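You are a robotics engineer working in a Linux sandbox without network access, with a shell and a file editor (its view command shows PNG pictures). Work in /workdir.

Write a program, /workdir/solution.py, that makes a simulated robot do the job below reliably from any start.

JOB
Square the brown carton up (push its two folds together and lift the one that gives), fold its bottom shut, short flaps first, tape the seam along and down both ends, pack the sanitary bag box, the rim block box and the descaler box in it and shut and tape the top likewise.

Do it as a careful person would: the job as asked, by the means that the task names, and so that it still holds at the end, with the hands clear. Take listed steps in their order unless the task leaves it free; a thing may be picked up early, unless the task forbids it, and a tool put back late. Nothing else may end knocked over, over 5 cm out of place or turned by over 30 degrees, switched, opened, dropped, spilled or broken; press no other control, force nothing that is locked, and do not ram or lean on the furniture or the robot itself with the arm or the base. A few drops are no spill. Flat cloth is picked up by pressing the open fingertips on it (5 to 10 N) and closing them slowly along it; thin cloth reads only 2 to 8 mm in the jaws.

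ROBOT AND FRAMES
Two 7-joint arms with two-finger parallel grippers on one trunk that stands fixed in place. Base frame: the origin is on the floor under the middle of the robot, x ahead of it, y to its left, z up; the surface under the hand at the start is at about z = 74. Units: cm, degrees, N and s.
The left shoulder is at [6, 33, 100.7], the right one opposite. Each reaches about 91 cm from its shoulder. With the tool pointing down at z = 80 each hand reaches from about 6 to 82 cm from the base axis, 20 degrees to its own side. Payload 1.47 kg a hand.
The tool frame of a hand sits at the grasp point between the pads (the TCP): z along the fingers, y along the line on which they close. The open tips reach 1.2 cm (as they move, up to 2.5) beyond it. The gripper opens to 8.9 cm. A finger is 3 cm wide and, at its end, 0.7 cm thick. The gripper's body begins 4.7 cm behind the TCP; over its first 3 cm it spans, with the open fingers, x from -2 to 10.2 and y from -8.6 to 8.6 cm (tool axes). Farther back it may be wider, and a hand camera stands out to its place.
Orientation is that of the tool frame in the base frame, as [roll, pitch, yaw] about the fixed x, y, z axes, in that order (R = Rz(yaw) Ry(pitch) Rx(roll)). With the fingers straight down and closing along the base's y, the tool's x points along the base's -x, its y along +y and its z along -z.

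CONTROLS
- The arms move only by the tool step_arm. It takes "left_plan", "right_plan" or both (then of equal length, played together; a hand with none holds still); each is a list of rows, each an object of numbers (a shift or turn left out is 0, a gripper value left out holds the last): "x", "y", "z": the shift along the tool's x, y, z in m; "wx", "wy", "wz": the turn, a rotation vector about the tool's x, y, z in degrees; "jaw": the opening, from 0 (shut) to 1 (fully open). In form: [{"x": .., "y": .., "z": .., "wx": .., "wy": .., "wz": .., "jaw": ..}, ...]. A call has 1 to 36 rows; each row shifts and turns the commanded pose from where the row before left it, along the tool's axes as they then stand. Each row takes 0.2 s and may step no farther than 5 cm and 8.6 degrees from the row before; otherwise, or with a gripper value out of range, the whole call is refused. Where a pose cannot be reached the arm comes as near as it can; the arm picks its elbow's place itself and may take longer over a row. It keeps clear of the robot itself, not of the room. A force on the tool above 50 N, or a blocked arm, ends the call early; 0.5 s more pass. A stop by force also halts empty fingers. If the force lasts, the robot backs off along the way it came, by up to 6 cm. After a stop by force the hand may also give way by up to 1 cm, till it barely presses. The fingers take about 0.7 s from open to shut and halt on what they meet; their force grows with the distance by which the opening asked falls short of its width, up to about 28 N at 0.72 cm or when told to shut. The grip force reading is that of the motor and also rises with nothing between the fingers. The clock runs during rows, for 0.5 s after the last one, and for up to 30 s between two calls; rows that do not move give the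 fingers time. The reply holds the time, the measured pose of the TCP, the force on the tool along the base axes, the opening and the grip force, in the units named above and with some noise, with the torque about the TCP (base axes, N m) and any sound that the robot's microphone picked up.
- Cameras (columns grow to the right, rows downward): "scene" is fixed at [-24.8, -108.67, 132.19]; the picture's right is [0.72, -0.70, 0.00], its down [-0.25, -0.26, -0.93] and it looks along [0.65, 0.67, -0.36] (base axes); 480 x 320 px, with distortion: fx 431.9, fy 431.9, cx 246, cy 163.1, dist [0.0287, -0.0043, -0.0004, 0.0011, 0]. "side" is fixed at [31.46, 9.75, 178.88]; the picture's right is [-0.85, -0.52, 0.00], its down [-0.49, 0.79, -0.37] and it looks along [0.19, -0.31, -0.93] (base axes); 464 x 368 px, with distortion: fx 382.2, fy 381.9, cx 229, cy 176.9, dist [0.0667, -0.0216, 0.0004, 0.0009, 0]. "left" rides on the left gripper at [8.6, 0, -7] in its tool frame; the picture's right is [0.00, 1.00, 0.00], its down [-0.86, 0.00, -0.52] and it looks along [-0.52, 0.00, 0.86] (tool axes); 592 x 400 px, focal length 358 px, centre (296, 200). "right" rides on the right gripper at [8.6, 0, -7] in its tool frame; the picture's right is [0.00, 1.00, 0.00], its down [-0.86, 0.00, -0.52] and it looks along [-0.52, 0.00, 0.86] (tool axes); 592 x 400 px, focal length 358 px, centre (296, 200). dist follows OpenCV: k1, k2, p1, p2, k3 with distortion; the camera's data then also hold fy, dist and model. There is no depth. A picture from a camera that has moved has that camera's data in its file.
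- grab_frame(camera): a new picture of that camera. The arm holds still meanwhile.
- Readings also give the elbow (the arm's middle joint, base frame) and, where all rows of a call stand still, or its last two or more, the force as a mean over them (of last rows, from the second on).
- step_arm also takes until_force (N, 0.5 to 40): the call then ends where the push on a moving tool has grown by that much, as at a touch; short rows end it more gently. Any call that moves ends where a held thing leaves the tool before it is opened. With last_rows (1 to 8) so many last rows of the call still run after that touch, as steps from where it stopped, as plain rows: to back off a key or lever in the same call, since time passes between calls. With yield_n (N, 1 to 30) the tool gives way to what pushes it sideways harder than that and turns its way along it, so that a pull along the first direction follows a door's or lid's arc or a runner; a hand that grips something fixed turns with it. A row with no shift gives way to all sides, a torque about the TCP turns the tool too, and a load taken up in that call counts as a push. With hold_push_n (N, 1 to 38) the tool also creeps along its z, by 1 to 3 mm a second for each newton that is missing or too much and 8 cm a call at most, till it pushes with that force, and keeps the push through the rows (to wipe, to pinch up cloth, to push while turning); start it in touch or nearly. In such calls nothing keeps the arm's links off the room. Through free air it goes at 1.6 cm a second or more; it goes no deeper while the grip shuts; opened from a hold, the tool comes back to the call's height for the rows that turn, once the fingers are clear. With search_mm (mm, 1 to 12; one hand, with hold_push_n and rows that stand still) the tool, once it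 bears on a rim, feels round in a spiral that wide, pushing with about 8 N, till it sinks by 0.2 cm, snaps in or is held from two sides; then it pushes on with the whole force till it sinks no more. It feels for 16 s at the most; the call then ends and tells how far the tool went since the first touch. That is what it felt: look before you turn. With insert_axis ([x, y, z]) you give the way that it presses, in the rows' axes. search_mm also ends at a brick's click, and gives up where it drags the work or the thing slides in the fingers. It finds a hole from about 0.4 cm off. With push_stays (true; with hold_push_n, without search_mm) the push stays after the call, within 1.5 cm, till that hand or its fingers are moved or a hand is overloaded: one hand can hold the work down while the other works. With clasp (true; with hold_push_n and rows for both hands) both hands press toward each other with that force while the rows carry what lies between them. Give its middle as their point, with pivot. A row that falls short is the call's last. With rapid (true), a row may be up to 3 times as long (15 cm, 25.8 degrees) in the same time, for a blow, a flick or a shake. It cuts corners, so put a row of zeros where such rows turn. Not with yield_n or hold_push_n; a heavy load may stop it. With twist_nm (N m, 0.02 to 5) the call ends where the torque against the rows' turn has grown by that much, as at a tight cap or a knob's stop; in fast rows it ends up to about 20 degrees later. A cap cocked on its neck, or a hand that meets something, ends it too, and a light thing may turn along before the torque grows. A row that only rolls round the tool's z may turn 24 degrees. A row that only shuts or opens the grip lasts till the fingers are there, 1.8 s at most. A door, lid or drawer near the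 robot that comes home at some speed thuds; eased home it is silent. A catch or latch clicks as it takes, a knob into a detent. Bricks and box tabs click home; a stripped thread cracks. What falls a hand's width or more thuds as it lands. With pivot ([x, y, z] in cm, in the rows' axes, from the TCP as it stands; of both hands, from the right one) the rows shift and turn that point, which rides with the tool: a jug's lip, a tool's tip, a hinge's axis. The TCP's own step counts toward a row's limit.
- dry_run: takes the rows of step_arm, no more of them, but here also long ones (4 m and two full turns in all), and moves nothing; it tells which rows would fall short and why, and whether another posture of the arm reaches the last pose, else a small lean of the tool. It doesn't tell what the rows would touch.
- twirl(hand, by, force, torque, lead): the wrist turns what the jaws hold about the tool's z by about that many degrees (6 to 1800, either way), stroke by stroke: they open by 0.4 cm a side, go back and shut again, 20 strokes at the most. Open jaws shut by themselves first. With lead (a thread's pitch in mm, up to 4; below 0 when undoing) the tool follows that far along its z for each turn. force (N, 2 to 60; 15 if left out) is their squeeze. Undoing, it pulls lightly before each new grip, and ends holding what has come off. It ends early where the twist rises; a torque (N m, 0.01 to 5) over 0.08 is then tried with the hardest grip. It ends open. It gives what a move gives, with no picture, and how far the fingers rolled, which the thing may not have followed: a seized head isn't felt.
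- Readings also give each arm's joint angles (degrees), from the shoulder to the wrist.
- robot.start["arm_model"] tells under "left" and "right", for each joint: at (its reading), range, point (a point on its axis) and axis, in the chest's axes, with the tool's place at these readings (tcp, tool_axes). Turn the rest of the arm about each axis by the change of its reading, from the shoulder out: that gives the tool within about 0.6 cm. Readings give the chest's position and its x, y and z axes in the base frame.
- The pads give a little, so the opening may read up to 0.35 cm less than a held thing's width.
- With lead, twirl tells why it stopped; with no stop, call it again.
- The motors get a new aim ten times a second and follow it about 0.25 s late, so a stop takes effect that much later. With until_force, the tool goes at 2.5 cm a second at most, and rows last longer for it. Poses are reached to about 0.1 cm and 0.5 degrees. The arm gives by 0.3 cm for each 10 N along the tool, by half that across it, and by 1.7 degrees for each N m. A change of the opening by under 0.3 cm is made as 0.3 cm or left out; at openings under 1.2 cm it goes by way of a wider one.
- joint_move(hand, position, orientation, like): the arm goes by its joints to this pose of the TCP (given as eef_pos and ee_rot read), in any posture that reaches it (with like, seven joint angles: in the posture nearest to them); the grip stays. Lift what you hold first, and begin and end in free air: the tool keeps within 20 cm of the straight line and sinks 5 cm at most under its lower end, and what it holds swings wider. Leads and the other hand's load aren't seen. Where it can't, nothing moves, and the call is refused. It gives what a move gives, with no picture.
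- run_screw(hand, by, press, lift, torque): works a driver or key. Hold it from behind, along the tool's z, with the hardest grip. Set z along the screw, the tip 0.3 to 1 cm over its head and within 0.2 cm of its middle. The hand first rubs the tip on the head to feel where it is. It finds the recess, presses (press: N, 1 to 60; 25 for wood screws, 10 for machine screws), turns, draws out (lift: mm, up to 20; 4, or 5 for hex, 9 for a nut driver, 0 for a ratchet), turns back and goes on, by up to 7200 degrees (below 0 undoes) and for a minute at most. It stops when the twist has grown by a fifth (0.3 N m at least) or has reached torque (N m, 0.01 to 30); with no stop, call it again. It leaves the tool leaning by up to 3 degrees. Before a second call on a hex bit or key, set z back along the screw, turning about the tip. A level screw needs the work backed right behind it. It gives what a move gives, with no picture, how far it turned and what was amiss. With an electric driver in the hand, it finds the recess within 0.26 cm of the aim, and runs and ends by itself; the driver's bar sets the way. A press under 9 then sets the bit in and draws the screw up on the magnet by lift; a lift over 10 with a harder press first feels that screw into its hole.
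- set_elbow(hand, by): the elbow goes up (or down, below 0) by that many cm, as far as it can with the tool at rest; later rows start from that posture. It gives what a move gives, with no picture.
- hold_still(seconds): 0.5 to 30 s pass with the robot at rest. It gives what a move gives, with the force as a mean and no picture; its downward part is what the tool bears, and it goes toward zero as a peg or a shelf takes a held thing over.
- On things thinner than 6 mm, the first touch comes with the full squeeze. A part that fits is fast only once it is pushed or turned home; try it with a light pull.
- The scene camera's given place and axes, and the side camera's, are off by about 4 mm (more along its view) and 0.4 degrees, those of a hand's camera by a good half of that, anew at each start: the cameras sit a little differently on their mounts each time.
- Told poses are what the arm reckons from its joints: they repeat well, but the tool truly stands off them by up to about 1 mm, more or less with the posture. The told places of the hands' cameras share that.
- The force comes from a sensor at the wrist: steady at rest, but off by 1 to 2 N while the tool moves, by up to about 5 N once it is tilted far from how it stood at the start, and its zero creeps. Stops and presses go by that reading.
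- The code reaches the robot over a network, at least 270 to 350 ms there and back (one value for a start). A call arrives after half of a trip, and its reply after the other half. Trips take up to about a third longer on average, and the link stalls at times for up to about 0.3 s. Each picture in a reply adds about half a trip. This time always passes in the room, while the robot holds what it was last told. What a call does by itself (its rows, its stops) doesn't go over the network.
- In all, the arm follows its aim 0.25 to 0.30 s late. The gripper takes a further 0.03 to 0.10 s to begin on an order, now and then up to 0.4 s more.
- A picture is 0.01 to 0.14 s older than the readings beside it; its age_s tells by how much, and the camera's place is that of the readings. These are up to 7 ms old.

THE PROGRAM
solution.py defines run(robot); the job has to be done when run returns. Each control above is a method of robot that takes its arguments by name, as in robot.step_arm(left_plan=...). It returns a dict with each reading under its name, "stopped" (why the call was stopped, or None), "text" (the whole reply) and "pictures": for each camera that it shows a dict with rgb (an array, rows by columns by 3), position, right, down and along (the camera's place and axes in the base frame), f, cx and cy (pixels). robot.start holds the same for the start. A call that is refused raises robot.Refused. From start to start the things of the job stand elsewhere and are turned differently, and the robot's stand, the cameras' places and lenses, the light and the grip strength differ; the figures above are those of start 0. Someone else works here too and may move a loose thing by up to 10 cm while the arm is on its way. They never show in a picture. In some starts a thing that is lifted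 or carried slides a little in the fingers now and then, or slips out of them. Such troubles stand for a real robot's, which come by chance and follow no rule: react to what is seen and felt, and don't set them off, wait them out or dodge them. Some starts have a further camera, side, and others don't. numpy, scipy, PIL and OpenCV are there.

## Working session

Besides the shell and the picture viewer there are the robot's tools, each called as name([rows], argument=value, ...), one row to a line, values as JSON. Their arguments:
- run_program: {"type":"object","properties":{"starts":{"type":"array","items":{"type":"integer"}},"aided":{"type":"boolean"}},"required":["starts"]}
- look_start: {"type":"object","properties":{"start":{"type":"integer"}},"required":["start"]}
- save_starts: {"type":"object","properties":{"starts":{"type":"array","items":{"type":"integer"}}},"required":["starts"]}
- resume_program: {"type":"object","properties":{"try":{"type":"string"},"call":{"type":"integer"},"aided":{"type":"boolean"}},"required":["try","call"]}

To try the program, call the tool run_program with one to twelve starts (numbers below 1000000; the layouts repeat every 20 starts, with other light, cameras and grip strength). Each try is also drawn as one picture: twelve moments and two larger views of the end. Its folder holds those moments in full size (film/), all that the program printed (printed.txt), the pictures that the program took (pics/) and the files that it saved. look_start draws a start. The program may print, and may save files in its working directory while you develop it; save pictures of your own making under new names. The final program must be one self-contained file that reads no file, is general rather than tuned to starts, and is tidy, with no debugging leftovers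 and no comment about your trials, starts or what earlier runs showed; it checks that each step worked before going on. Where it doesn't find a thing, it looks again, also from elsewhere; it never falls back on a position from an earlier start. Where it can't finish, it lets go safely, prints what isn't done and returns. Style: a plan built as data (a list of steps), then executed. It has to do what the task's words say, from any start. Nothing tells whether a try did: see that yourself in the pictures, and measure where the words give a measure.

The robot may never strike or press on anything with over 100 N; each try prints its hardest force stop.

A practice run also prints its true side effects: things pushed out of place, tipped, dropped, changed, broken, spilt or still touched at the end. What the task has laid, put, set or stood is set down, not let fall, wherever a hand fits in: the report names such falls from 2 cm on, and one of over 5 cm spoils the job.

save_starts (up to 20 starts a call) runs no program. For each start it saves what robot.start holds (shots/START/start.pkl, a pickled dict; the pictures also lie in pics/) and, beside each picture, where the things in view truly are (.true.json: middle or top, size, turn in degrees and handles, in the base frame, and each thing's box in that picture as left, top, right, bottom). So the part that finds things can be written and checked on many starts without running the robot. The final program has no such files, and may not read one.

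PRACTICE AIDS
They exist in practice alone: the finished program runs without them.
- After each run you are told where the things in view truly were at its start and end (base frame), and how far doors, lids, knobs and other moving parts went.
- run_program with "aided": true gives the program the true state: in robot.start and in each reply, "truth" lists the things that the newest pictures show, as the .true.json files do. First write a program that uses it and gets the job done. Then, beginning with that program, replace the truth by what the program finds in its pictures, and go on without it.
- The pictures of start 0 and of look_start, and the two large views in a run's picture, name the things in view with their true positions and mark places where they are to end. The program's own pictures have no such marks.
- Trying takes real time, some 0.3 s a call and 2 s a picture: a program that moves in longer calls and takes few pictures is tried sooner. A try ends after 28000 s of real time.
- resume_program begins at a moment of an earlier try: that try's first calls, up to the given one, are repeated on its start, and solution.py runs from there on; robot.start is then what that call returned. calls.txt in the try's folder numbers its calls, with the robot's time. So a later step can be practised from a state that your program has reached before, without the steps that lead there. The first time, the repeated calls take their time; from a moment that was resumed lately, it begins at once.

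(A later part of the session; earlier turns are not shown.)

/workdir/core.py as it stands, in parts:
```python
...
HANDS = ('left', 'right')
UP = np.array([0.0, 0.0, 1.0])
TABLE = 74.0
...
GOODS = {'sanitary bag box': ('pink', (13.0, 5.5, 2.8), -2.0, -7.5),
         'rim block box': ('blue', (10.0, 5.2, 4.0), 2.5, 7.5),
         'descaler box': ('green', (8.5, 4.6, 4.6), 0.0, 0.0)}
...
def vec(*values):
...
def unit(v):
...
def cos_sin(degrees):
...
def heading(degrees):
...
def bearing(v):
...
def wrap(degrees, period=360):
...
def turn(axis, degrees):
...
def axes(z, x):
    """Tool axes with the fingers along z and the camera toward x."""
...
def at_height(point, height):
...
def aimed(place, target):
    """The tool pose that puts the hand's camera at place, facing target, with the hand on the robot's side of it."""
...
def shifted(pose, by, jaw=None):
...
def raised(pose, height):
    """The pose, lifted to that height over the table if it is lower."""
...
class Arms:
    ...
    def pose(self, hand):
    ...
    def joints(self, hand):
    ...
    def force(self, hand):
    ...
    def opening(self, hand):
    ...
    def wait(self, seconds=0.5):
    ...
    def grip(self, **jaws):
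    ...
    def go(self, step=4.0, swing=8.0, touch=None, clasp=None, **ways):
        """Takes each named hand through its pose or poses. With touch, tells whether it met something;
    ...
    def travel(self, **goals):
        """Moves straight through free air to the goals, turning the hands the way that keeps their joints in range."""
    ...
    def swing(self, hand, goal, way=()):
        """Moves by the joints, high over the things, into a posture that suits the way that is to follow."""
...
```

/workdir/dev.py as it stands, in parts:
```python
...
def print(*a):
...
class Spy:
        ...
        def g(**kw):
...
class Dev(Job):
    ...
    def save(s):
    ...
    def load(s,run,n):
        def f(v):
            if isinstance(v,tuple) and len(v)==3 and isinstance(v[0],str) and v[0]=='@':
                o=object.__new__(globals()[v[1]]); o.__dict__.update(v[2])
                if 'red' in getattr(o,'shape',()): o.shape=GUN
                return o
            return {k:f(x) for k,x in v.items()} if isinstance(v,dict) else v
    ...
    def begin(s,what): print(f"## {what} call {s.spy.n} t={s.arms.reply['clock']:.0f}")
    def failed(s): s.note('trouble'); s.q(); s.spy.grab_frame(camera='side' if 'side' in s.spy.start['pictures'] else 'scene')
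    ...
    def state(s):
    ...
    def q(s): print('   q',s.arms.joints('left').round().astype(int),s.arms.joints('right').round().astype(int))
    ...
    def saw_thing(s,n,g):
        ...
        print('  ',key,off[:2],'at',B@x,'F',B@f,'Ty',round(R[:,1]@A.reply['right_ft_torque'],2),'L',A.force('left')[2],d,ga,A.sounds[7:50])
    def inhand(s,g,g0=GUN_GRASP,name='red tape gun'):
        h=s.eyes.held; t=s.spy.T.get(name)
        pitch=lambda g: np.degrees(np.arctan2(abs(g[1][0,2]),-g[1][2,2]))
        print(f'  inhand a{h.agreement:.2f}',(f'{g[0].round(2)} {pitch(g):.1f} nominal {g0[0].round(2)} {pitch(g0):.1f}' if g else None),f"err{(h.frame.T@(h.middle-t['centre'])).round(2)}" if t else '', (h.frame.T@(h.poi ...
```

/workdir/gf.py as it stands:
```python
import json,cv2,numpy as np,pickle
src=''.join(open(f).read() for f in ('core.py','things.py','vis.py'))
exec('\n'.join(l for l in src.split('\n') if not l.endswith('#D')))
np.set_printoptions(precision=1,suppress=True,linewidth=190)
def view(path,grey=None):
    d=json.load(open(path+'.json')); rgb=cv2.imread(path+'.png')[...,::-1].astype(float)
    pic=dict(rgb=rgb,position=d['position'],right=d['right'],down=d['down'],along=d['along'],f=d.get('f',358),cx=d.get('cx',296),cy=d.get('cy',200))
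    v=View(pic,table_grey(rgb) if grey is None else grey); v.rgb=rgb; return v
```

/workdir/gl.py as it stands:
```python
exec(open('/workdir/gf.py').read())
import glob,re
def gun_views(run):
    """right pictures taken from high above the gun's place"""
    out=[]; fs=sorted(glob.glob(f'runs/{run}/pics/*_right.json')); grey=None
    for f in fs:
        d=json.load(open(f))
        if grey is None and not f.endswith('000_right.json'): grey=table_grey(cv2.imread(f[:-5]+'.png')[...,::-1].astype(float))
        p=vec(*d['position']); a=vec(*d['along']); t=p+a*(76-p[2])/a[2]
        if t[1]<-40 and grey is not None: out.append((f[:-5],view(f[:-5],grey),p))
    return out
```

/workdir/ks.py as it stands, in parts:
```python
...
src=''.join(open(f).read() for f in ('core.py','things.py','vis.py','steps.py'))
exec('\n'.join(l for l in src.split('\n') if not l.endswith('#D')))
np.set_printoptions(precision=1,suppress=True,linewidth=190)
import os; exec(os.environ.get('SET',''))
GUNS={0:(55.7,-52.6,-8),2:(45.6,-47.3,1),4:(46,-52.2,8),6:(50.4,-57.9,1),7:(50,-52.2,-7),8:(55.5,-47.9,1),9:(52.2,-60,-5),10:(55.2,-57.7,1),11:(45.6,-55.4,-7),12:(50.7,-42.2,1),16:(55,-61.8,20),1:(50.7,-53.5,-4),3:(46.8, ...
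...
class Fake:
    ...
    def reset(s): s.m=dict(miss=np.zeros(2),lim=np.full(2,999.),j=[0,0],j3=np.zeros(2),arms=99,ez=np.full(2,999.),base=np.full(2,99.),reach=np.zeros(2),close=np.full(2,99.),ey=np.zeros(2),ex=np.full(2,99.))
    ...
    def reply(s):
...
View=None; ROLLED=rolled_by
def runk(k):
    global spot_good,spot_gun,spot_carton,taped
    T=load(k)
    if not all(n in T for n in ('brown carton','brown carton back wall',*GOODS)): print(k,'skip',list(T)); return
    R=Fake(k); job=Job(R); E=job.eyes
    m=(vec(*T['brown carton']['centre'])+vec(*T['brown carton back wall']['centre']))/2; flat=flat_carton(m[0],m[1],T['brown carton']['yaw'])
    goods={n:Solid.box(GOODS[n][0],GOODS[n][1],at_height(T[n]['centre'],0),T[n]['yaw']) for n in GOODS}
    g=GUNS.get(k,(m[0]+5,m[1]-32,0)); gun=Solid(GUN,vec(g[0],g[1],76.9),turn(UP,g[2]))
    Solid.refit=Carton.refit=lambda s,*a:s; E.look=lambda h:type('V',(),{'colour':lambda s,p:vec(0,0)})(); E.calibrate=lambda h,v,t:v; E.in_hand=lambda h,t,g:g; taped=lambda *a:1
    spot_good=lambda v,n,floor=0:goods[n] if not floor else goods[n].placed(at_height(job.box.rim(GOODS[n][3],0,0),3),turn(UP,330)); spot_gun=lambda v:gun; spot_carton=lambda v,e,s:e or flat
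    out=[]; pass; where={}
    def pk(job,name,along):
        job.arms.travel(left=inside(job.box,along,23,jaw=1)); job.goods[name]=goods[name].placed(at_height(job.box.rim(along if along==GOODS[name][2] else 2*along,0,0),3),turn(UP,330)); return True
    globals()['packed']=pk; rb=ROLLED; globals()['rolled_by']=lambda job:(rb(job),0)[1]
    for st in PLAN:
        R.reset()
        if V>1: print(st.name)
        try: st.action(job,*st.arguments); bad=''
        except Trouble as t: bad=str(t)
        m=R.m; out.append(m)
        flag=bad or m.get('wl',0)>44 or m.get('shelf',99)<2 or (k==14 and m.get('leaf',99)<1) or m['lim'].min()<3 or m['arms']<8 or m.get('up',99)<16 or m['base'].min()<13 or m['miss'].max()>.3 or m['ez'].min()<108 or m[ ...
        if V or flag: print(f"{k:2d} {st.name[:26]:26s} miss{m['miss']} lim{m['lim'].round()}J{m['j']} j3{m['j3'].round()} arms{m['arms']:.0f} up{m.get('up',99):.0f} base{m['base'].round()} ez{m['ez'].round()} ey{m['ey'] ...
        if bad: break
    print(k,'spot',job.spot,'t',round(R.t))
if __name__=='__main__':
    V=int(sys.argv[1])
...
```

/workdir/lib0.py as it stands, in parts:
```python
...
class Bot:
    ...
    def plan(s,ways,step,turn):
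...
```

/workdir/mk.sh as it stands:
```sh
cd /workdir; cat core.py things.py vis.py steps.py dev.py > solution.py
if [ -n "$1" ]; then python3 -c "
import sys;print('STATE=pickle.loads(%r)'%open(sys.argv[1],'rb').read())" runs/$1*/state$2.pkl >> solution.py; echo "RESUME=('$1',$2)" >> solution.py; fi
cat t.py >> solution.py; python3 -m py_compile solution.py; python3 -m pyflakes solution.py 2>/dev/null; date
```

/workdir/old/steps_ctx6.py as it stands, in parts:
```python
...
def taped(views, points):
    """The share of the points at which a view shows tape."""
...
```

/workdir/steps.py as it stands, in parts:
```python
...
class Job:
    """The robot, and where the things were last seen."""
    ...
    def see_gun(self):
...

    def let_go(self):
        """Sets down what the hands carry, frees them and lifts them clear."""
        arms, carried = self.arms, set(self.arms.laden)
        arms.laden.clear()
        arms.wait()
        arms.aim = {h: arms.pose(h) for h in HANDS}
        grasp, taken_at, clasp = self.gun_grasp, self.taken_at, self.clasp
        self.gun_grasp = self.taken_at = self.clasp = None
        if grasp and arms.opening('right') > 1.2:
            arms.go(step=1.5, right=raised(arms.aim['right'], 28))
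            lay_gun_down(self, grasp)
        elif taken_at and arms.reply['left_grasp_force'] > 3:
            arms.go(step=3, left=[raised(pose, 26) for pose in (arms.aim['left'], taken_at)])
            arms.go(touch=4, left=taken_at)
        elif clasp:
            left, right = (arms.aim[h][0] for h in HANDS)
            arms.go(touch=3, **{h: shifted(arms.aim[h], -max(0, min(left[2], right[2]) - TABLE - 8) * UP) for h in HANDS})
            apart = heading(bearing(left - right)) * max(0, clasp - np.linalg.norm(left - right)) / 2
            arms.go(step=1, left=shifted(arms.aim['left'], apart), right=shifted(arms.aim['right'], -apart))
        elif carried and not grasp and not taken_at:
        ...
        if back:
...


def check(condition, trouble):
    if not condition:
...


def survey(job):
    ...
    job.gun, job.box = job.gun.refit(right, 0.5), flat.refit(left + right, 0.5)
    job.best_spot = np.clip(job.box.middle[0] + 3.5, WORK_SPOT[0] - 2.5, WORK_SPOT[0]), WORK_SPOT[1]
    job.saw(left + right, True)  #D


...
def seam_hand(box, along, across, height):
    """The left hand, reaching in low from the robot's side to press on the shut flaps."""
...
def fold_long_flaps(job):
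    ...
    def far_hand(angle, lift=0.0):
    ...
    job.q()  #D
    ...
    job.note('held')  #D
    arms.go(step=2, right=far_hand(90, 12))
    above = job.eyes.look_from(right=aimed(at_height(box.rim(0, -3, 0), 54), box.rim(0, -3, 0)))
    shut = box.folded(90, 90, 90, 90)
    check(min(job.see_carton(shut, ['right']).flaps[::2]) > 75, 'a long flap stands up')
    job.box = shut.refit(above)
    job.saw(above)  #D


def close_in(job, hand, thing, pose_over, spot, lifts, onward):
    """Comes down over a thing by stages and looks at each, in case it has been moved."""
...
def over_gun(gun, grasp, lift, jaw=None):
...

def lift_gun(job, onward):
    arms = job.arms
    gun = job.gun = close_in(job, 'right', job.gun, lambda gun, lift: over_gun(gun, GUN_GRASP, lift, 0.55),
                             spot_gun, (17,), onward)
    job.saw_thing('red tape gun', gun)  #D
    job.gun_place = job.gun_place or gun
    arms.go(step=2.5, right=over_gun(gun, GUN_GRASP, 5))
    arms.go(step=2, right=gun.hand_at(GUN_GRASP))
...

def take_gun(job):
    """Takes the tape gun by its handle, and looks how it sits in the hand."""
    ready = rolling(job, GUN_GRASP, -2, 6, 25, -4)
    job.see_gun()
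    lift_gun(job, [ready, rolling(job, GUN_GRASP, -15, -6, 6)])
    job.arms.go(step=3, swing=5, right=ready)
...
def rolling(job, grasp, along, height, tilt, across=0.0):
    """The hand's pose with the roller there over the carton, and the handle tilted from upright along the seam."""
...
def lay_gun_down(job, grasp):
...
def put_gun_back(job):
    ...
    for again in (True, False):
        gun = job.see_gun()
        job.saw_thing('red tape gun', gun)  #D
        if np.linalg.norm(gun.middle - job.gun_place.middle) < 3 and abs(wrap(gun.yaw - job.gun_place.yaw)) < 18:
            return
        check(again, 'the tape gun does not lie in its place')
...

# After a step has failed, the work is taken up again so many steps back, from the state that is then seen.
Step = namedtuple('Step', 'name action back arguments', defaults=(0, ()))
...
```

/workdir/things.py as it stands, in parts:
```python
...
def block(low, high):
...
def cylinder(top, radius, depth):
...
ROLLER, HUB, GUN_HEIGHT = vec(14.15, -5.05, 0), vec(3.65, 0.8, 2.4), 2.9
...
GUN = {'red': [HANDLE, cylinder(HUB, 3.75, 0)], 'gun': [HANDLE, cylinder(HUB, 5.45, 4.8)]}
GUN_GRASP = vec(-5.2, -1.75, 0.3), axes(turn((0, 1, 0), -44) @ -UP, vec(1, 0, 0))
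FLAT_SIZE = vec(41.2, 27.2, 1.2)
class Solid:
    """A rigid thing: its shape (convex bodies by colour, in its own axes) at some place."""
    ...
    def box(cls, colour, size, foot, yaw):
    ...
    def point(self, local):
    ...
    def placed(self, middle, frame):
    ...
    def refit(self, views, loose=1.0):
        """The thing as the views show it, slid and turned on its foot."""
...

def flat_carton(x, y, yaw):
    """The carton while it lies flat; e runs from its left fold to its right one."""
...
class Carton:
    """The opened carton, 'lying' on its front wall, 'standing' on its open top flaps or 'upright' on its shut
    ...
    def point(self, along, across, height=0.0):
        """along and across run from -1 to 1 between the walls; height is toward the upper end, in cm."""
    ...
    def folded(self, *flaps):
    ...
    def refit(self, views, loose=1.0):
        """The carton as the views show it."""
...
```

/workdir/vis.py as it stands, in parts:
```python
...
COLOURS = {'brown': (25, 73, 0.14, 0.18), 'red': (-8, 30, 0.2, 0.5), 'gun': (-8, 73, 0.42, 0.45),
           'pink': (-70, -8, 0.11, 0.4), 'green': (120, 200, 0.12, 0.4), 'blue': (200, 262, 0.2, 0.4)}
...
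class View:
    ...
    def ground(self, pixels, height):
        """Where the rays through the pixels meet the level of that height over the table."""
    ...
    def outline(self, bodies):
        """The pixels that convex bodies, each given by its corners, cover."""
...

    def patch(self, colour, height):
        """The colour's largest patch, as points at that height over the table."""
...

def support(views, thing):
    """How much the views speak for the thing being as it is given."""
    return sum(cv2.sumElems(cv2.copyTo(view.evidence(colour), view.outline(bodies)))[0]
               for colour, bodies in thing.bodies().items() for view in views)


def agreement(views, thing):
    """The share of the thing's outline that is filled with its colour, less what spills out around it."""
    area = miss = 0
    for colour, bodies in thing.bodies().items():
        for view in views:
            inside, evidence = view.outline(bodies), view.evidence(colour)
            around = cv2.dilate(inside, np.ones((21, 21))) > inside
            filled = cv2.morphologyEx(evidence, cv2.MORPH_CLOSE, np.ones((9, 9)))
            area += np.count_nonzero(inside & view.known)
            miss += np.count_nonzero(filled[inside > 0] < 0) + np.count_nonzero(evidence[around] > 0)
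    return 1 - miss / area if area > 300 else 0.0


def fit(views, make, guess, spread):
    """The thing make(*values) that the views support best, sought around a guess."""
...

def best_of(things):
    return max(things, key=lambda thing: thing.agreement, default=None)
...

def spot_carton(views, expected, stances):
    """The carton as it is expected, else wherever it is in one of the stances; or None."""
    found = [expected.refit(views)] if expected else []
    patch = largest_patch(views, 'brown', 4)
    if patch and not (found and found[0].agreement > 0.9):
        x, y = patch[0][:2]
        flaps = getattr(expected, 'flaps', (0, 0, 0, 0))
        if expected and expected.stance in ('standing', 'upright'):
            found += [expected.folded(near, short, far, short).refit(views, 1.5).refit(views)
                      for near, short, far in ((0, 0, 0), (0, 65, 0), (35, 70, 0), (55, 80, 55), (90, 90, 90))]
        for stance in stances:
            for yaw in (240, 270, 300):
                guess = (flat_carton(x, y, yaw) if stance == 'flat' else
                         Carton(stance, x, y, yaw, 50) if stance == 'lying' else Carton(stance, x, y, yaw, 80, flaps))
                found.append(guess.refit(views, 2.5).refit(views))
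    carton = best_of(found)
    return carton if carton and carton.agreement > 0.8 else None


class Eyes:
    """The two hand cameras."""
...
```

View /workdir/v/a.png

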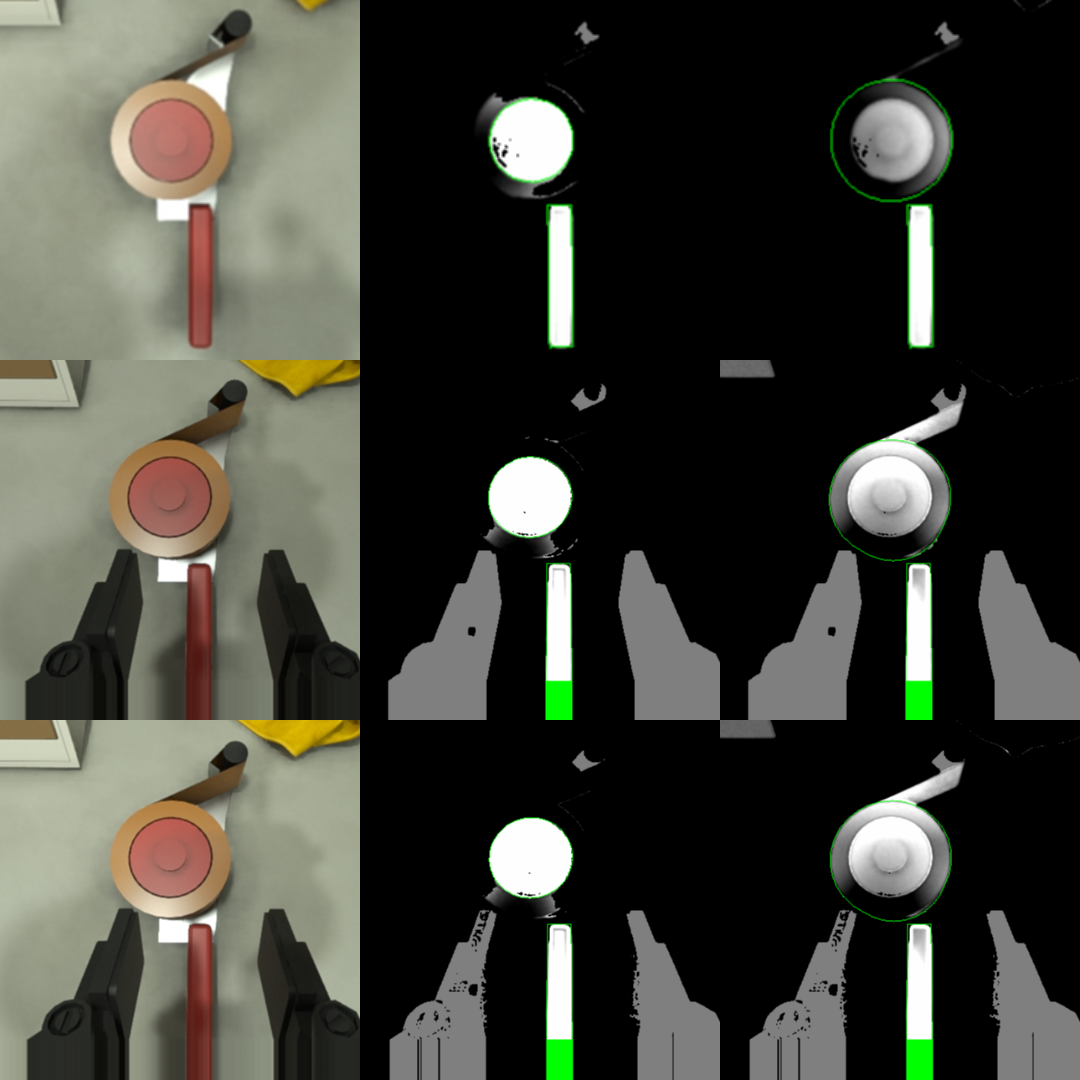

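```bash
cd /workdir; python3 - <<'E'
s=open('things.py').read()
s=s.replace('''GUN_GRASP = vec''','''# Upside down, its plate hides all but these parts.
GUN_BACK = {'red': [block((-15.2, -2.8, -1.45), (-4.5, -0.7, 1.45)), cylinder(HUB - 4.8 * UP, 3.75, 0)[2:14]]}
GUN_END = vec(-13, -1.75, 0)
GUN_GRASP = vec''')
s=s.replace('''def flat_carton(x, y, yaw):''','''def lying_gun(point, yaw, upside_down=False):
    if upside_down:
        return Solid(GUN_BACK, at_height(point, GUN_HEIGHT - 0.2), turn(UP, yaw) @ turn((0, 1, 0), -4) @ turn((1, 0, 0), 180))
    return Solid(GUN, at_height(point, GUN_HEIGHT), turn(UP, yaw))


def flat_carton(x, y, yaw):''')
open('things.py','w').write(s)

s=open('vis.py').read()
a=s.index('    def patch(self'); b=s.index('def support')
s=s[:a]+'''    def patches(self, colour, height):
        """The colour's patches, each as points at that height over the table."""
        mask = cv2.morphologyEx((self.evidence(colour) > 0).astype(np.uint8), cv2.MORPH_CLOSE, np.ones((5, 5)))
        count, labels, stats, _ = cv2.connectedComponentsWithStats(cv2.erode(mask, np.ones((3, 3))))
        return [self.ground(np.argwhere(labels == i)[:, ::-1], height) for i in range(1, count) if stats[i, 4] >= 150]


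'''+s[b:]
a=s.index('def agreement'); b=s.index('def fit(')
s=s[:a]+'''def agreement(views, thing):
    """The share of the thing's outline that is filled with its first colour, less what spills out around it."""
    area = miss = 0
    colour, bodies = next(iter(thing.bodies().items()))
    for view in views:
        inside, evidence = view.outline(bodies), view.evidence(colour)
        around = cv2.dilate(inside, np.ones((21, 21))) > inside
        filled = cv2.morphologyEx(evidence, cv2.MORPH_CLOSE, np.ones((9, 9)))
        area += np.count_nonzero(inside & view.known)
        miss += np.count_nonzero(filled[inside > 0] < 0) + np.count_nonzero(evidence[around] > 0)
    return 1 - miss / area if area > 300 else 0.0


'''+s[b:]
a=s.index('def best_of'); b=s.index('def spot_carton')
s=s[:a]+'''def best_of(things, least, enough=1.0):
    """The first thing that agrees well enough with the views, else the best one; None if that one is poor."""
    best = None
    for thing in things:
        if thing.agreement > (best.agreement if best else least):
            best = thing
        if thing.agreement > enough:
            break
    return best


def largest_patches(views, colour, height, count=4):
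    """The middle and the long axis's heading of each of the colour's largest patches."""
    patches = sorted((patch for view in views for patch in view.patches(colour, height)), key=len, reverse=True)
    return [(patch.mean(0), bearing(np.linalg.eigh(np.cov(patch[:, :2].T))[1][:, 1])) for patch in patches[:count]]


def spot_good(views, name, floor=0.0):
    """One of the goods, on whichever of its long faces it lies, or None."""
    def on_either_face(middle, yaw):
        wide, tall = (Solid.box(colour, size, at_height(middle, floor), yaw).refit(views, 1.5)
                      for size in ((length, width, height), (length, height, width)))
        return tall if tall.agreement > wide.agreement + 0.04 else wide

    colour, (length, width, height) = GOODS[name][:2]
    return best_of((on_either_face(*patch) for patch in largest_patches(views, colour, floor + height / 2)), 0.6, 0.75)


def spot_gun(views):
    """The tape gun as it lies on the table, either side up, or None."""
    guesses = []
    for middle, _ in largest_patches(views, 'red', 1.5 * GUN_HEIGHT):
        for yaw in range(0, 360, 12):
            for gun in (lying_gun(middle, yaw), lying_gun(middle, yaw, upside_down=True)):
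                guesses += [gun.placed(gun.middle - gun.frame @ (part.mean(0) * (1, 1, 0)), gun.frame) for part in gun.shape['red']]
    guesses.sort(key=lambda gun: -support(views, gun, ['red']))
    return best_of((gun.refit(views) for gun in guesses[:4]), 0.65, 0.85)


'''+s[b:]
s=s.replace('''def support(views, thing):
    """How much the views speak for the thing being as it is given."""
    return sum(cv2.sumElems(cv2.copyTo(view.evidence(colour), view.outline(bodies)))[0]
               for colour, bodies in thing.bodies().items() for view in views)''','''def support(views, thing, colours=COLOURS):
    """How much the views speak for the thing being as it is given."""
    return sum(cv2.sumElems(cv2.copyTo(view.evidence(colour), view.outline(bodies)))[0]
               for colour, bodies in thing.bodies().items() if colour in colours for view in views)''')
a=s.index('def spot_carton'); b=s.index('class Eyes')
s=s[:a]+'''def spot_carton(views, expected, stances):
    """The carton as it is expected, else wherever it is in one of the stances; or None."""
    found = [expected.refit(views)] if expected else []
    if found and found[0].agreement > 0.9:
        return found[0]
    if expected and expected.stance in ('standing', 'upright'):
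        found += [expected.folded(near, short, far, short).refit(views, 1.5).refit(views)
                  for near, short, far in ((0, 0, 0), (0, 65, 0), (35, 70, 0), (55, 80, 55), (90, 90, 90))]
    flaps = getattr(expected, 'flaps', (0, 0, 0, 0))
    for (x, y, _), _ in largest_patches(views, 'brown', 4, 1):
        for stance in stances:
            for yaw in (240, 270, 300):
                guess = (flat_carton(x, y, yaw) if stance == 'flat' else
                         Carton(stance, x, y, yaw, 50) if stance == 'lying' else Carton(stance, x, y, yaw, 80, flaps))
                found.append(guess.refit(views, 2.5).refit(views))
    return best_of(found, 0.8)


'''+s[b:]
open('vis.py','w').write(s)
E
python3 - <<'E'
exec(open('/workdir/gl.py').read())
import time
for run in ('066_start1','066_start6','066_start19'):
  for f,v,p in gun_views(run):
    t=time.time(); g=spot_gun([v]); print(f[-19:-6],p,g and (g.middle,round(g.yaw,1),round(g.agreement,2),g.shape is GUN_BACK),round(time.time()-t,1))
E
```

```text
art1/pics/007 [ 50.  -46.1 122.1] (array([ 50.9, -53.5,  76.9]), np.float64(-3.5), np.float64(0.91), False) 0.2
art1/pics/013 [ 55.  -46.1 129.1] (array([ 50.8, -54. ,  76.9]), np.float64(-3.5), np.float64(0.93), False) 0.2
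art1/pics/019 [ 54.4 -63.9 104.1] (array([ 50.4, -53.9,  76.9]), np.float64(-3.4), np.float64(0.95), False) 0.2
art1/pics/132 [ 50.5 -53.8 127.1] (array([ 50.8, -53.9,  76.9]), np.float64(-3.7), np.float64(0.95), False) 0.2
art1/pics/135 [ 46.6 -55.2 105.3] (array([ 50.8, -53.8,  76.9]), np.float64(-3.5), np.float64(0.97), False) 0.2
art1/pics/181 [ 50.6 -53.6 127. ] (array([ 51.2, -54. ,  76.9]), np.float64(-2.9), np.float64(0.94), False) 0.2
art1/pics/368 [ 51.  -53.7 127.1] (array([ 51.3, -53.9,  76.9]), np.float64(-2.7), np.float64(0.95), False) 0.2
art1/pics/371 [ 47.1 -55.3 105.3] (array([ 51.3, -53.8,  76.9]), np.float64(-2.6), np.float64(0.97), False) 0.2
art1/pics/404 [ 51.1 -53.6 127.1] (array([ 47.9, -56.7,  76.9]), np.float64(9.0), np.float64(0.93), False) 0.2
art1/pics/407 [ 44.  -58.7 105.3] (array([ 48. , -56.5,  76.9]), np.float64(8.7), np.float64(0.97), False) 0.2
art1/pics/440 [ 47.7 -56.3 127.1] (array([ 45.2, -61.2,  77.4]), np.float64(76.3), np.float64(0.85), True) 0.4
art1/pics/443 [ 40.7 -46.4 134.1] (array([ 45.2, -61.5,  76.4]), np.float64(76.1), np.float64(0.78), True) 0.4
art1/pics/447 [ 51.6 -61.3 122.1] (array([ 45.2, -61.2,  77.4]), np.float64(76.3), np.float64(0.84), True) 0.4
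art1/pics/474 [ 47.7 -56.3 127.1] (array([ 45.2, -61.2,  77.4]), np.float64(76.4), np.float64(0.84), True) 0.4
art1/pics/477 [ 40.7 -46.3 134.1] (array([ 45.2, -61.4,  76.4]), np.float64(76.2), np.float64(0.79), True) 0.4
art1/pics/480 [ 51.7 -61.4 122. ] (array([ 45.2, -61.3,  77.4]), np.float64(76.2), np.float64(0.83), True) 0.4
art1/pics/507 [ 47.7 -56.3 127. ] (array([ 45.2, -61.2,  77.4]), np.float64(76.2), np.float64(0.84), True) 0.4
art1/pics/510 [ 40.8 -46.3 134.1] (array([ 45.2, -61.6,  76.4]), np.float64(76.1), np.float64(0.79), True) 0.4
art1/pics/513 [ 51.7 -61.3 122.1] (array([ 45.2, -61.3,  77.4]), np.float64(76.4), np.float64(0.83), True) 0.4
art6/pics/007 [ 49.9 -46.  122. ] (array([ 50.7, -57.7,  76.9]), np.float64(0.1), np.float64(0.94), False) 0.2
art6/pics/013 [ 55.  -46.  129.1] (array([ 50.4, -58. ,  76.9]), np.float64(0.7), np.float64(0.89), False) 0.2
art6/pics/020 [ 54.3 -67.5 104.1] (array([ 50.3, -57.7,  76.9]), np.float64(0.7), np.float64(0.94), False) 0.2
art6/pics/133 [ 50.5 -57.6 127.1] (array([ 50.5, -58. ,  76.9]), np.float64(0.3), np.float64(0.92), False) 0.2
art6/pics/136 [ 46.8 -59.5 105.3] (array([ 50.5, -58. ,  76.9]), np.float64(0.4), np.float64(0.96), False) 0.2
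art6/pics/182 [ 50.5 -57.8 127.1] (array([ 50.4, -58.1,  76.9]), np.float64(0.2), np.float64(0.92), False) 0.2
art6/pics/346 [ 50.5 -57.8 127.1] (array([ 50.4, -58. ,  76.9]), np.float64(0.4), np.float64(0.93), False) 0.2
art6/pics/349 [ 46.6 -59.6 105.3] (array([ 50.4, -58. ,  76.9]), np.float64(0.4), np.float64(0.96), False) 0.2
art6/pics/391 [ 50.5 -57.7 127.1] (array([ 50.5, -57.9,  76.9]), np.float64(1.0), np.float64(0.94), False) 0.2
rt19/pics/007 [ 50.  -46.1 122.1] (array([ 48.3, -51.3,  76.9]), np.float64(3.6), np.float64(0.92), False) 0.2
rt19/pics/013 [ 54.9 -46.  129.1] (array([ 48. , -51.4,  76.9]), np.float64(3.6), np.float64(0.94), False) 0.2
rt19/pics/019 [ 51.7 -60.9 104.1] (array([ 47.9, -51.2,  76.9]), np.float64(3.8), np.float64(0.96), False) 0.2
rt19/pics/132 [ 48.  -51.2 127.1] (array([ 48.1, -51.4,  76.9]), np.float64(3.2), np.float64(0.95), False) 0.2
rt19/pics/135 [ 44.3 -53.1 105.3] (array([ 48. , -51.4,  76.9]), np.float64(3.4), np.float64(0.97), False) 0.2
rt19/pics/181 [ 48.  -51.3 127.1] (array([ 48.3, -51.3,  76.9]), np.float64(3.3), np.float64(0.94), False) 0.2
rt19/pics/345 [ 48.2 -51.  127.1] (array([ 48.3, -51.3,  76.9]), np.float64(3.1), np.float64(0.95), False) 0.2
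rt19/pics/348 [ 44.5 -53.  105.3] (array([ 48.2, -51.3,  76.9]), np.float64(3.6), np.float64(0.97), False) 0.2
rt19/pics/390 [ 47.9 -51.2 127. ] (array([ 48.2, -51.4,  76.9]), np.float64(3.7), np.float64(0.94), False) 0.2
```

```bash
cd /workdir; python3 - <<'E'
s=open('vis.py').read()
s=s.replace('''            for gun in (lying_gun(middle, yaw), lying_gun(middle, yaw, upside_down=True)):
                guesses += [gun.placed(gun.middle - gun.frame @ (part.mean(0) * (1, 1, 0)), gun.frame) for part in gun.shape['red']]
''','''            for upside_down in (False, True):
                parts = lying_gun((0, 0), yaw, upside_down).bodies()['red']
                guesses += [lying_gun(middle - part.mean(0), yaw, upside_down) for part in parts]
''')
s=s.replace("guesses[:4]), 0.65, 0.85)","guesses[:4]), 0.7, 0.85)")
open('vis.py','w').write(s)

s=open('steps.py').read()
a=s.index('    def let_go(self):'); b=s.index('def check(')
s=s[:a]+'''    def let_go(self, hands):
        """Sets down what those hands carry, frees them and lifts them clear."""
        arms, carried = self.arms, set(self.arms.laden)
        arms.laden.clear()
        arms.wait()
        arms.aim.update({h: arms.pose(h) for h in hands})
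        grasp, taken_at, clasp = self.gun_grasp, self.taken_at, self.clasp
        self.gun_grasp = self.taken_at = self.clasp = None
        if grasp and arms.opening('right') > 1.2:
            arms.go(step=1.5, right=raised(arms.aim['right'], 28))
            lay_gun_down(self, grasp)
        elif taken_at and arms.reply['left_grasp_force'] > 3:
            arms.go(step=3, left=[raised(pose, 26) for pose in (arms.aim['left'], taken_at)])
            arms.go(touch=4, left=taken_at)
        elif clasp:
            left, right = (arms.aim[h][0] for h in HANDS)
            arms.go(touch=3, **{h: shifted(arms.aim[h], -max(0, min(left[2], right[2]) - TABLE - 8) * UP) for h in HANDS})
            apart = heading(bearing(left - right)) * max(0, clasp - np.linalg.norm(left - right)) / 2
            arms.go(step=1, left=shifted(arms.aim['left'], apart), right=shifted(arms.aim['right'], -apart))
        elif carried and not grasp and not taken_at:
            arms.go(touch=3, **{h: shifted(arms.aim[h], -5 * UP) for h in carried})
        holding = [h for h in hands if arms.opening(h) > 0.1]
        if holding:
            arms.grip(**{h: np.clip((arms.opening(h) + 0.8) / 8.9, 0.3, 1) for h in holding})
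        back = {h: shifted(arms.aim[h], -3 * arms.aim[h][1][:, 2] if h in holding else 3 * UP)
                for h in hands if arms.aim[h][0][2] < TABLE + 33}
        if back:
            with contextlib.suppress(OutOfReach):
                arms.go(step=2, **{h: [pose, raised(pose, 36)] for h, pose in back.items()})


'''+s[b:]

s=s.replace('''    arms.go(step=2, right=far_hand(90, 12))
    above = job.eyes''','''    arms.go(step=2, right=far_hand(90, 12))


def hold_flaps(job):
    """Makes sure that the left hand presses the long flaps shut, and looks just where their seam is."""
    arms, box = job.arms, job.box
    if arms.force('left')[2] < 10:
        arms.go(step=0.8, left=[seam_hand(box, 8, -0.8, height) for height in (0.6, -1.1)])
    above = job.eyes''')

s=s.replace('''def lift_gun(job, onward):
    arms = job.arms
    gun = job.gun = close_in(job, 'right', job.gun, lambda gun, lift: over_gun(gun, GUN_GRASP, lift, 0.55),
                             spot_gun, (17,), onward)
    job.saw_thing('red tape gun', gun)  #D
    job.gun_place = job.gun_place or gun
''','''def swing_gun_round(job):
    """Lifts the tape gun by its handle's end till it hangs from the fingers, turns it, and lets it down in its place."""
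    def over(gun, lift, jaw=0.6):
        frame = axes(-UP, heading(gun.yaw + 180 * (gun.shape is GUN_BACK)))
        return gun.point(GUN_END) + (0.8 + lift) * UP, frame, jaw

    def laying(slope, lean, lift=0.0):
        c, s = cos_sin(slope)
        frame = turn(home.frame[:, 1], -lean) @ axes(-UP, home.e)
        return home.point(GUN_END) + length * (s * UP + (1 - c) * home.e) + lift * UP - 0.7 * frame[:, 2], frame, None

    arms, home, length = job.arms, job.gun_place, 28
    gun = close_in(job, 'right', job.gun, over, spot_gun, (14,), [])
    job.saw_thing('red tape gun', gun); job.q()  #D
    arms.go(step=2.5, right=over(gun, 7))
    check(not arms.go(touch=6, right=over(gun, 0)), 'the fingers met something at the tape gun')
    arms.grip(right=0)
    check(1.5 < arms.opening('right') < 2.8, 'the fingers missed the handle')
    arms.laden.add('right')
    rising = [length * (s * UP + (1 - c) / 2 * gun.e) for c, s in map(cos_sin, range(10, 91, 10))]
    arms.go(step=2, right=[shifted(over(gun, 0), by) for by in (*rising, rising[-1] + 4 * UP)])
    job.hang('up')  #D
    arms.travel(right=laying(60, 0, 8))
    job.hang('turned')  #D
    arms.go(step=2, swing=4, right=laying(70, 35, 5))
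    job.hang('leant')  #D
    for slope in (70, 60, 50, 30, 15):  #D
        arms.go(step=1, swing=4, right=laying(slope, 10 + slope * 25 / 70)); job.hang(slope)  #D
    arms.go(step=1, swing=4, right=laying(0, 10))
    job.hang('down')  #D
    arms.laden.clear()
    arms.grip(right=0.5)
    arms.go(step=2.5, right=laying(0, 10, 15))


def ready_gun(job):
    """Finds the tape gun, and lays it the right way again if it has come to lie otherwise."""
    def awry(gun):
        return gun.shape is GUN_BACK or abs(wrap(gun.yaw - job.gun_place.yaw)) > 35

    if awry(job.see_gun()):
        swing_gun_round(job)
        check(not awry(job.see_gun()), 'the tape gun does not lie the right way')
    job.saw_thing('red tape gun', job.gun)  #D


def lift_gun(job, onward):
    arms = job.arms
    gun = job.gun = close_in(job, 'right', job.gun, lambda gun, lift: over_gun(gun, GUN_GRASP, lift, 0.55),
                             spot_gun, (17,), onward)
    job.saw_thing('red tape gun', gun)  #D
    check(gun.shape is GUN, 'the tape gun lies upside down')
''')
s=s.replace('''    ready = rolling(job, GUN_GRASP, -2, 6, 25, -4)
    job.see_gun()
''','''    ready = rolling(job, GUN_GRASP, -2, 6, 25, -4)
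''')
s=s.replace('''        gun = job.see_gun()
        job.saw_thing('red tape gun', gun)  #D
        if np.linalg.norm(gun.middle - job.gun_place.middle) < 3 and abs(wrap(gun.yaw - job.gun_place.yaw)) < 18:
''','''        ready_gun(job)
        if np.linalg.norm(job.gun.middle - job.gun_place.middle) < 3 and abs(wrap(job.gun.yaw - job.gun_place.yaw)) < 18:
''')
s=s.replace('''    job.best_spot = np.clip''','''    job.gun_place = lying_gun(job.gun.middle, job.gun.yaw)
    job.best_spot = np.clip''')

a=s.index('# After a step has failed')
s=s[:a]+'''# After a step has failed, its hands let go, and the work is taken up again at the earlier action
# that it names, from the state that is then seen.
Step = namedtuple('Step', 'name action resume hands arguments', defaults=(None, HANDS, ()))
TRIES = 5


def closing(end):
    return [Step(f'fold the short {end} flaps in', fold_short_flaps),
            Step(f'fold the long {end} flaps shut', fold_long_flaps, fold_short_flaps),
            Step(f'find the tape gun for the {end}', ready_gun, hands=['right']),
            Step(f'hold the {end} flaps shut', hold_flaps, fold_short_flaps),
            Step(f'take the tape gun for the {end}', take_gun, ready_gun, ['right']),
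            Step(f'tape the {end} seam', tape_seam, fold_short_flaps),
            Step(f'put the tape gun back after the {end}', put_gun_back),
            Step(f'check the {end} seam', check_seam, fold_short_flaps)]


def packing(name):
    aside = [Step(f'push the {name} aside', push_aside, put_in, arguments=[name])] if GOODS[name][3] else []
    return [Step(f'pack the {name}', put_in, arguments=[name])] + aside


PLAN = [Step('find the things', survey),
        Step('make room at the folds', make_room),
        Step('push the folds together and lift the one that gives', push_folds, make_room),
        Step('stand the carton up', stand_up, make_room),
        Step('square the carton', square_up, make_room),
        *closing('bottom'),
        Step('turn the carton over', turn_over),
        Step('spread the long flaps', spread_long_flaps),
        *[step for name in GOODS for step in packing(name)],
        *closing('top')]


def attempt(job, what, action, *arguments):
    """Tells whether the action went through."""
    job.begin(what)  #D
    try:
        action(job, *arguments)
    except (Trouble, job.arms.robot.Refused) as trouble:
        print(f'Could not {what}: {trouble}.')
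        job.failed()  #D
        return False
    job.save()  #D
    return True


def execute(job, plan):
    failures, index, freed = Counter(), 0, ()
    while index < len(plan):
        step = plan[index]
        found = not (freed and job.box) or attempt(job, 'see the carton', Job.see_carton, None, freed)
        if found and attempt(job, step.name, step.action, *step.arguments):
            index, freed = index + 1, ()
            continue
        failures[step.name] += 1
        stuck = failures[step.name] == TRIES
        freed = HANDS if stuck else step.hands
        while step.resume and plan[index].action is not step.resume:
            index -= 1
        if not any(attempt(job, 'let go', Job.let_go, freed) for _ in range(2)) or stuck:
            print('Not done: ' + '; '.join(left.name for left in plan[index:]) + '.')
            return
    print('The carton is packed, shut and taped.')
'''
open('steps.py','w').write(s)
s=open('dev.py').read()
s=s.replace('''    def inhand(s,g''','''    def hang(s,tag):
        A=s.arms; p,R,_=A.pose('right'); s.spy.grab_frame(camera='side' if 'side' in s.spy.start['pictures'] else 'scene'); t=s.spy.T.get('red tape gun'); c=vec(*t['centre']); u=unit(c-vec(*t['handles'][0]))
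        print('  hang',tag,p,'F',A.force('right'),'Ty',round(R[:,1]@A.reply['right_ft_torque'],2),'w',A.opening('right'),'gun',c,'u',(u*10).round(1),t['yaw'],t['tilt'],A.joints('right').round().astype(int),A.sounds[7:40])
    def inhand(s,g''').replace("if 'red' in getattr(o,'shape',()): o.shape=GUN","if 'red' in getattr(o,'shape',()): o.shape=GUN if 'gun' in o.shape else GUN_BACK")
open('dev.py','w').write(s)
E
cat > t.py <<'E'
def run(robot):
    job=Dev(robot); job.load(*RESUME); job.arms.laden.clear(); job.arms.aim={h:job.arms.pose(h) for h in HANDS}; job.gun_grasp=None
    execute(job,PLAN[-6:]); print('t',round(job.arms.reply['clock']),job.state())
E
ls runs/066_start1/state*; sh mk.sh 066_start1 387
```

```text
runs/066_start1/state101.pkl
runs/066_start1/state114.pkl
runs/066_start1/state138.pkl
runs/066_start1/state147.pkl
runs/066_start1/state157.pkl
runs/066_start1/state16.pkl
runs/066_start1/state176.pkl
runs/066_start1/state185.pkl
runs/066_start1/state207.pkl
runs/066_start1/state213.pkl
runs/066_start1/state235.pkl
runs/066_start1/state241.pkl
runs/066_start1/state256.pkl
runs/066_start1/state261.pkl
runs/066_start1/state27.pkl
runs/066_start1/state285.pkl
runs/066_start1/state294.pkl
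runs/066_start1/state318.pkl
runs/066_start1/state333.pkl
runs/066_start1/state338.pkl
runs/066_start1/state352.pkl
runs/066_start1/state368.pkl
runs/066_start1/state373.pkl
runs/066_start1/state387.pkl
runs/066_start1/state400.pkl
runs/066_start1/state405.pkl
runs/066_start1/state41.pkl
runs/066_start1/state419.pkl
runs/066_start1/state432.pkl
runs/066_start1/state437.pkl
runs/066_start1/state451.pkl
runs/066_start1/state464.pkl
runs/066_start1/state54.pkl
runs/066_start1/state68.pkl
runs/066_start1/state77.pkl
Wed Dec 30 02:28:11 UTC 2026
```

```bash
cd /workdir; cat > kg.py <<'E'
import sys,os
src0=open('ks.py').read().split("def runk")[0].replace("exec('\\n'.join(l for l in src.split('\\n') if not l.endswith('#D')))","exec('\\n'.join(l for l in src.split('\\n') if not l.endswith('#D')))")
exec(src0)
V=int(os.environ.get('V',0))
def one(x,y,yaw,flip,home):
    global spot_gun
    R=Fake(0); job=Job(R); E=job.eyes
    job.box=Carton('upright',44,-20.5,240); g=job.gun=lying_gun((x,y),yaw,flip); job.gun_place=lying_gun(home,0)
    E.look=lambda h:None; spot_gun=lambda v:g
    job.arms.swing('left',seam_hand(job.box,8,-0.8,0))
    job.arms.swing('right',aimed(vec(x,y,127),g.middle)); R.reset()
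    try: swing_gun_round(job)
    except Trouble as t: return 'X'+_re.sub(r'[^\d. ]','',str(t)).strip().replace('  ',' ')[:10].ljust(10)
    m=R.m
    return f"{m['lim'][1]:2.0f}J{m['j'][1]}/{m['close'][1]:2.0f}/{min(9,m['shelf']):1.0f}{'!' if m['miss'].max()>.3 or m['base'][1]<13 or m['arms']<10 else ' '} "
if __name__=='__main__':
  yaws=list(range(-180,180,30))
  print('                ',''.join(f'{w:<11d}' for w in yaws))
  for xy in sys.argv[1:]:
    x,y,f,hx,hy=map(float,xy.split(',')); print(f'{xy:16s}',''.join(one(x,y,w,f,(hx,hy)) for w in yaws),flush=True)
E
(python3 kg.py 45,-55,1,45,-50 40,-50,1,45,-47 52,-60,1,55,-60 > /tmp/a.txt & python3 kg.py 45,-55,0,45,-50 40,-50,0,45,-47 52,-60,0,55,-60 > /tmp/b.txt; wait); cat /tmp/a.txt /tmp/b.txt
```

```text
                 -180       -150       -120       -90        -60        -30        0          30         60         90         120        150        
45,-55,1,45,-50  15J4/21/9  15J4/21/9  15J4/21/9  15J4/21/9  15J4/21/9!  1J7/21/9  15J4/21/9  16J4/21/9  16J4/21/9  16J4/21/9  15J4/21/9  15J4/21/9  
40,-50,1,45,-47  12J4/19/9  12J4/19/9  12J4/19/9  12J4/19/9! 12J4/19/9! 10J4/19/9  10J4/18/9  12J4/19/9  12J4/19/9  12J4/19/9  12J4/19/9  12J4/19/9  
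52,-60,1,55,-60  44J4/35/5  44J4/36/5  44J4/36/5  44J4/36/5  25J7/36/5  X5.7  26   23J7/34/5  43J4/35/5  43J4/35/5  43J4/35/5  44J4/35/5  44J4/35/5  
                 -180       -150       -120       -90        -60        -30        0          30         60         90         120        150        
45,-55,0,45,-50  15J4/21/9  15J4/21/9  15J4/21/9  15J4/21/9  15J4/21/9  15J4/21/9  16J4/21/9  16J4/22/9  16J4/22/9  16J4/22/9  17J4/22/9   0J7/21/9! 
40,-50,0,45,-47  11J4/19/9  11J4/19/9  11J4/19/9  11J4/19/9  11J4/19/9   8J4/17/9  12J4/20/9  12J4/20/9  12J4/20/9  12J4/20/9  12J4/20/9   0J7/20/9! 
52,-60,0,55,-60  29J7/36/5  43J4/35/5  44J4/35/5  44J4/35/5  40J4/34/5  38J4/33/5  44J4/35/5  44J4/35/5  44J4/35/5  44J4/36/5  32J7/35/5   2J7/35/5  
```

resume_program(try="066_start1", call=387, aided=true)

```text
start 1: the program ran to its end; ended at 1019 s after 92 calls; force stops 0; side effects: none; picture: runs/067_start1/film.png
truly, at the start (base frame, cm): brown carton middle [47.6, -11.6, 74.2], turned -108.0 degrees; sanitary bag box middle [58.8, 11.9, 75.4], turned 88.0 degrees; brown carton inside top [43.4, -10.2, 82.8], turned -108.0 degrees; rim block box middle [33.9, 16.1, 76.0], turned 83.0 degrees; descaler box middle [44.2, 9.6, 76.3], turned 77.0 degrees; brown carton left bottom flap middle [40.2, -5.4, 74.9], turned to 0.0 degrees (shut 90.0, open 0.0); brown carton back wall middle [42.4, -27.7, 75.2], turned to 178.0 degrees (shut 90.0, open 0.0); brown carton left wall middle [48.7, -8.2, 74.9], turned to 2.0 degrees (shut 90.0, open 0.0); brown carton back bottom flap middle [33.4, -24.8, 75.2], turned to 0.0 degrees (shut 90.0, open 0.0); brown carton back top flap middle [51.3, -30.6, 75.2], turned to 0.0 degrees (shut 90.0,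 open 0.0); brown carton front bottom flap middle [38.7, -8.7, 74.2], turned to 0.0 degrees (shut 90.0, open 0.0); brown carton left top flap middle [57.3, -11.0, 74.9], turned to 0.0 degrees (shut 90.0, open 0.0); brown carton front top flap middle [56.6, -14.5, 74.2], turned to 0.0 degrees (shut 90.0, open 0.0); red tape gun middle [50.7, -53.5, 76.9], turned -4.0 degrees
truly, at the end (base frame, cm): brown carton middle [48.5, -23.2, 79.2], turned -137.0 degrees; sanitary bag box middle [47.7, -11.3, 76.1], turned -48.0 degrees; brown carton inside top [42.5, -16.9, 74.8], turned -137.0 degrees; rim block box middle [36.0, -22.1, 76.7], turned -47.0 degrees; descaler box middle [41.8, -16.8, 76.7], turned -47.0 degrees; brown carton left top flap middle [48.2, -11.7, 83.9], turned to 90.0 degrees (shut 90.0, open 0.0); brown carton back top flap middle [39.2, -14.0, 84.3], turned to 90.3 degrees (shut 90.0, open 0.0); brown carton right top flap middle [36.6, -22.3, 83.9], turned to 90.0 degrees (shut 90.0, open 0.0); brown carton front top flap middle [45.5, -20.0, 84.3], turned to 90.2 degrees (shut 90.0, open 0.0); brown carton left wall middle [51.2, -8.6, 79.2], turned to 88.3 degrees (shut 90.0, open 0.0); brown carton right wall middle [33.5, -25.4, 79.2], turned to 88.3 degrees (shut 90.0, open 0.0); brown carton back wall middle [36.2, -10.9, 79.2], turned to 91.7 degrees (shut 90.0, open 0.0)
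truly, parts that move: brown carton left bottom flap turns from 90 (shut) to 0 (open) degrees: 0 at the start, 0 to 115.9 on the way, 89.7 at the end; brown carton back wall turns from 90 (shut) to 0 (open) degrees: 178 at the start, 45 to 178 on the way, 91.7 at the end; brown carton left wall turns from 90 (shut) to 0 (open) degrees: 2 at the start, 2 to 135 on the way, 88.3 at the end; brown carton back bottom flap turns from 90 (shut) to 0 (open) degrees: 0 at the start, -7.9 to 90.3 on the way, 90 at the end; brown carton back top flap turns from 90 (shut) to 0 (open) degrees: 0 at the start, -46.5 to 90.3 on the way, 90.3 at the end; brown carton front bottom flap turns from 90 (shut) to 0 (open) degrees: 0 at the start, 0 to 90.3 on the way, 90 at the end; brown carton left top flap turns from 90 (shut) to 0 (open) degrees: 0 at the start, -1 to 114.8 on the way, 90 at the end; brown carton front top flap turns from 90 (shut) to 0 (open) degrees: 0 at the start, -49.6 to 90.3 on the way, 90.2 at the end
The carton is packed, shut and taped.
t 1018 C[ 42.4 -17.1  79.2] e224 az1.0 th88 b:90,89,90,89 t:90,90,90,90
```

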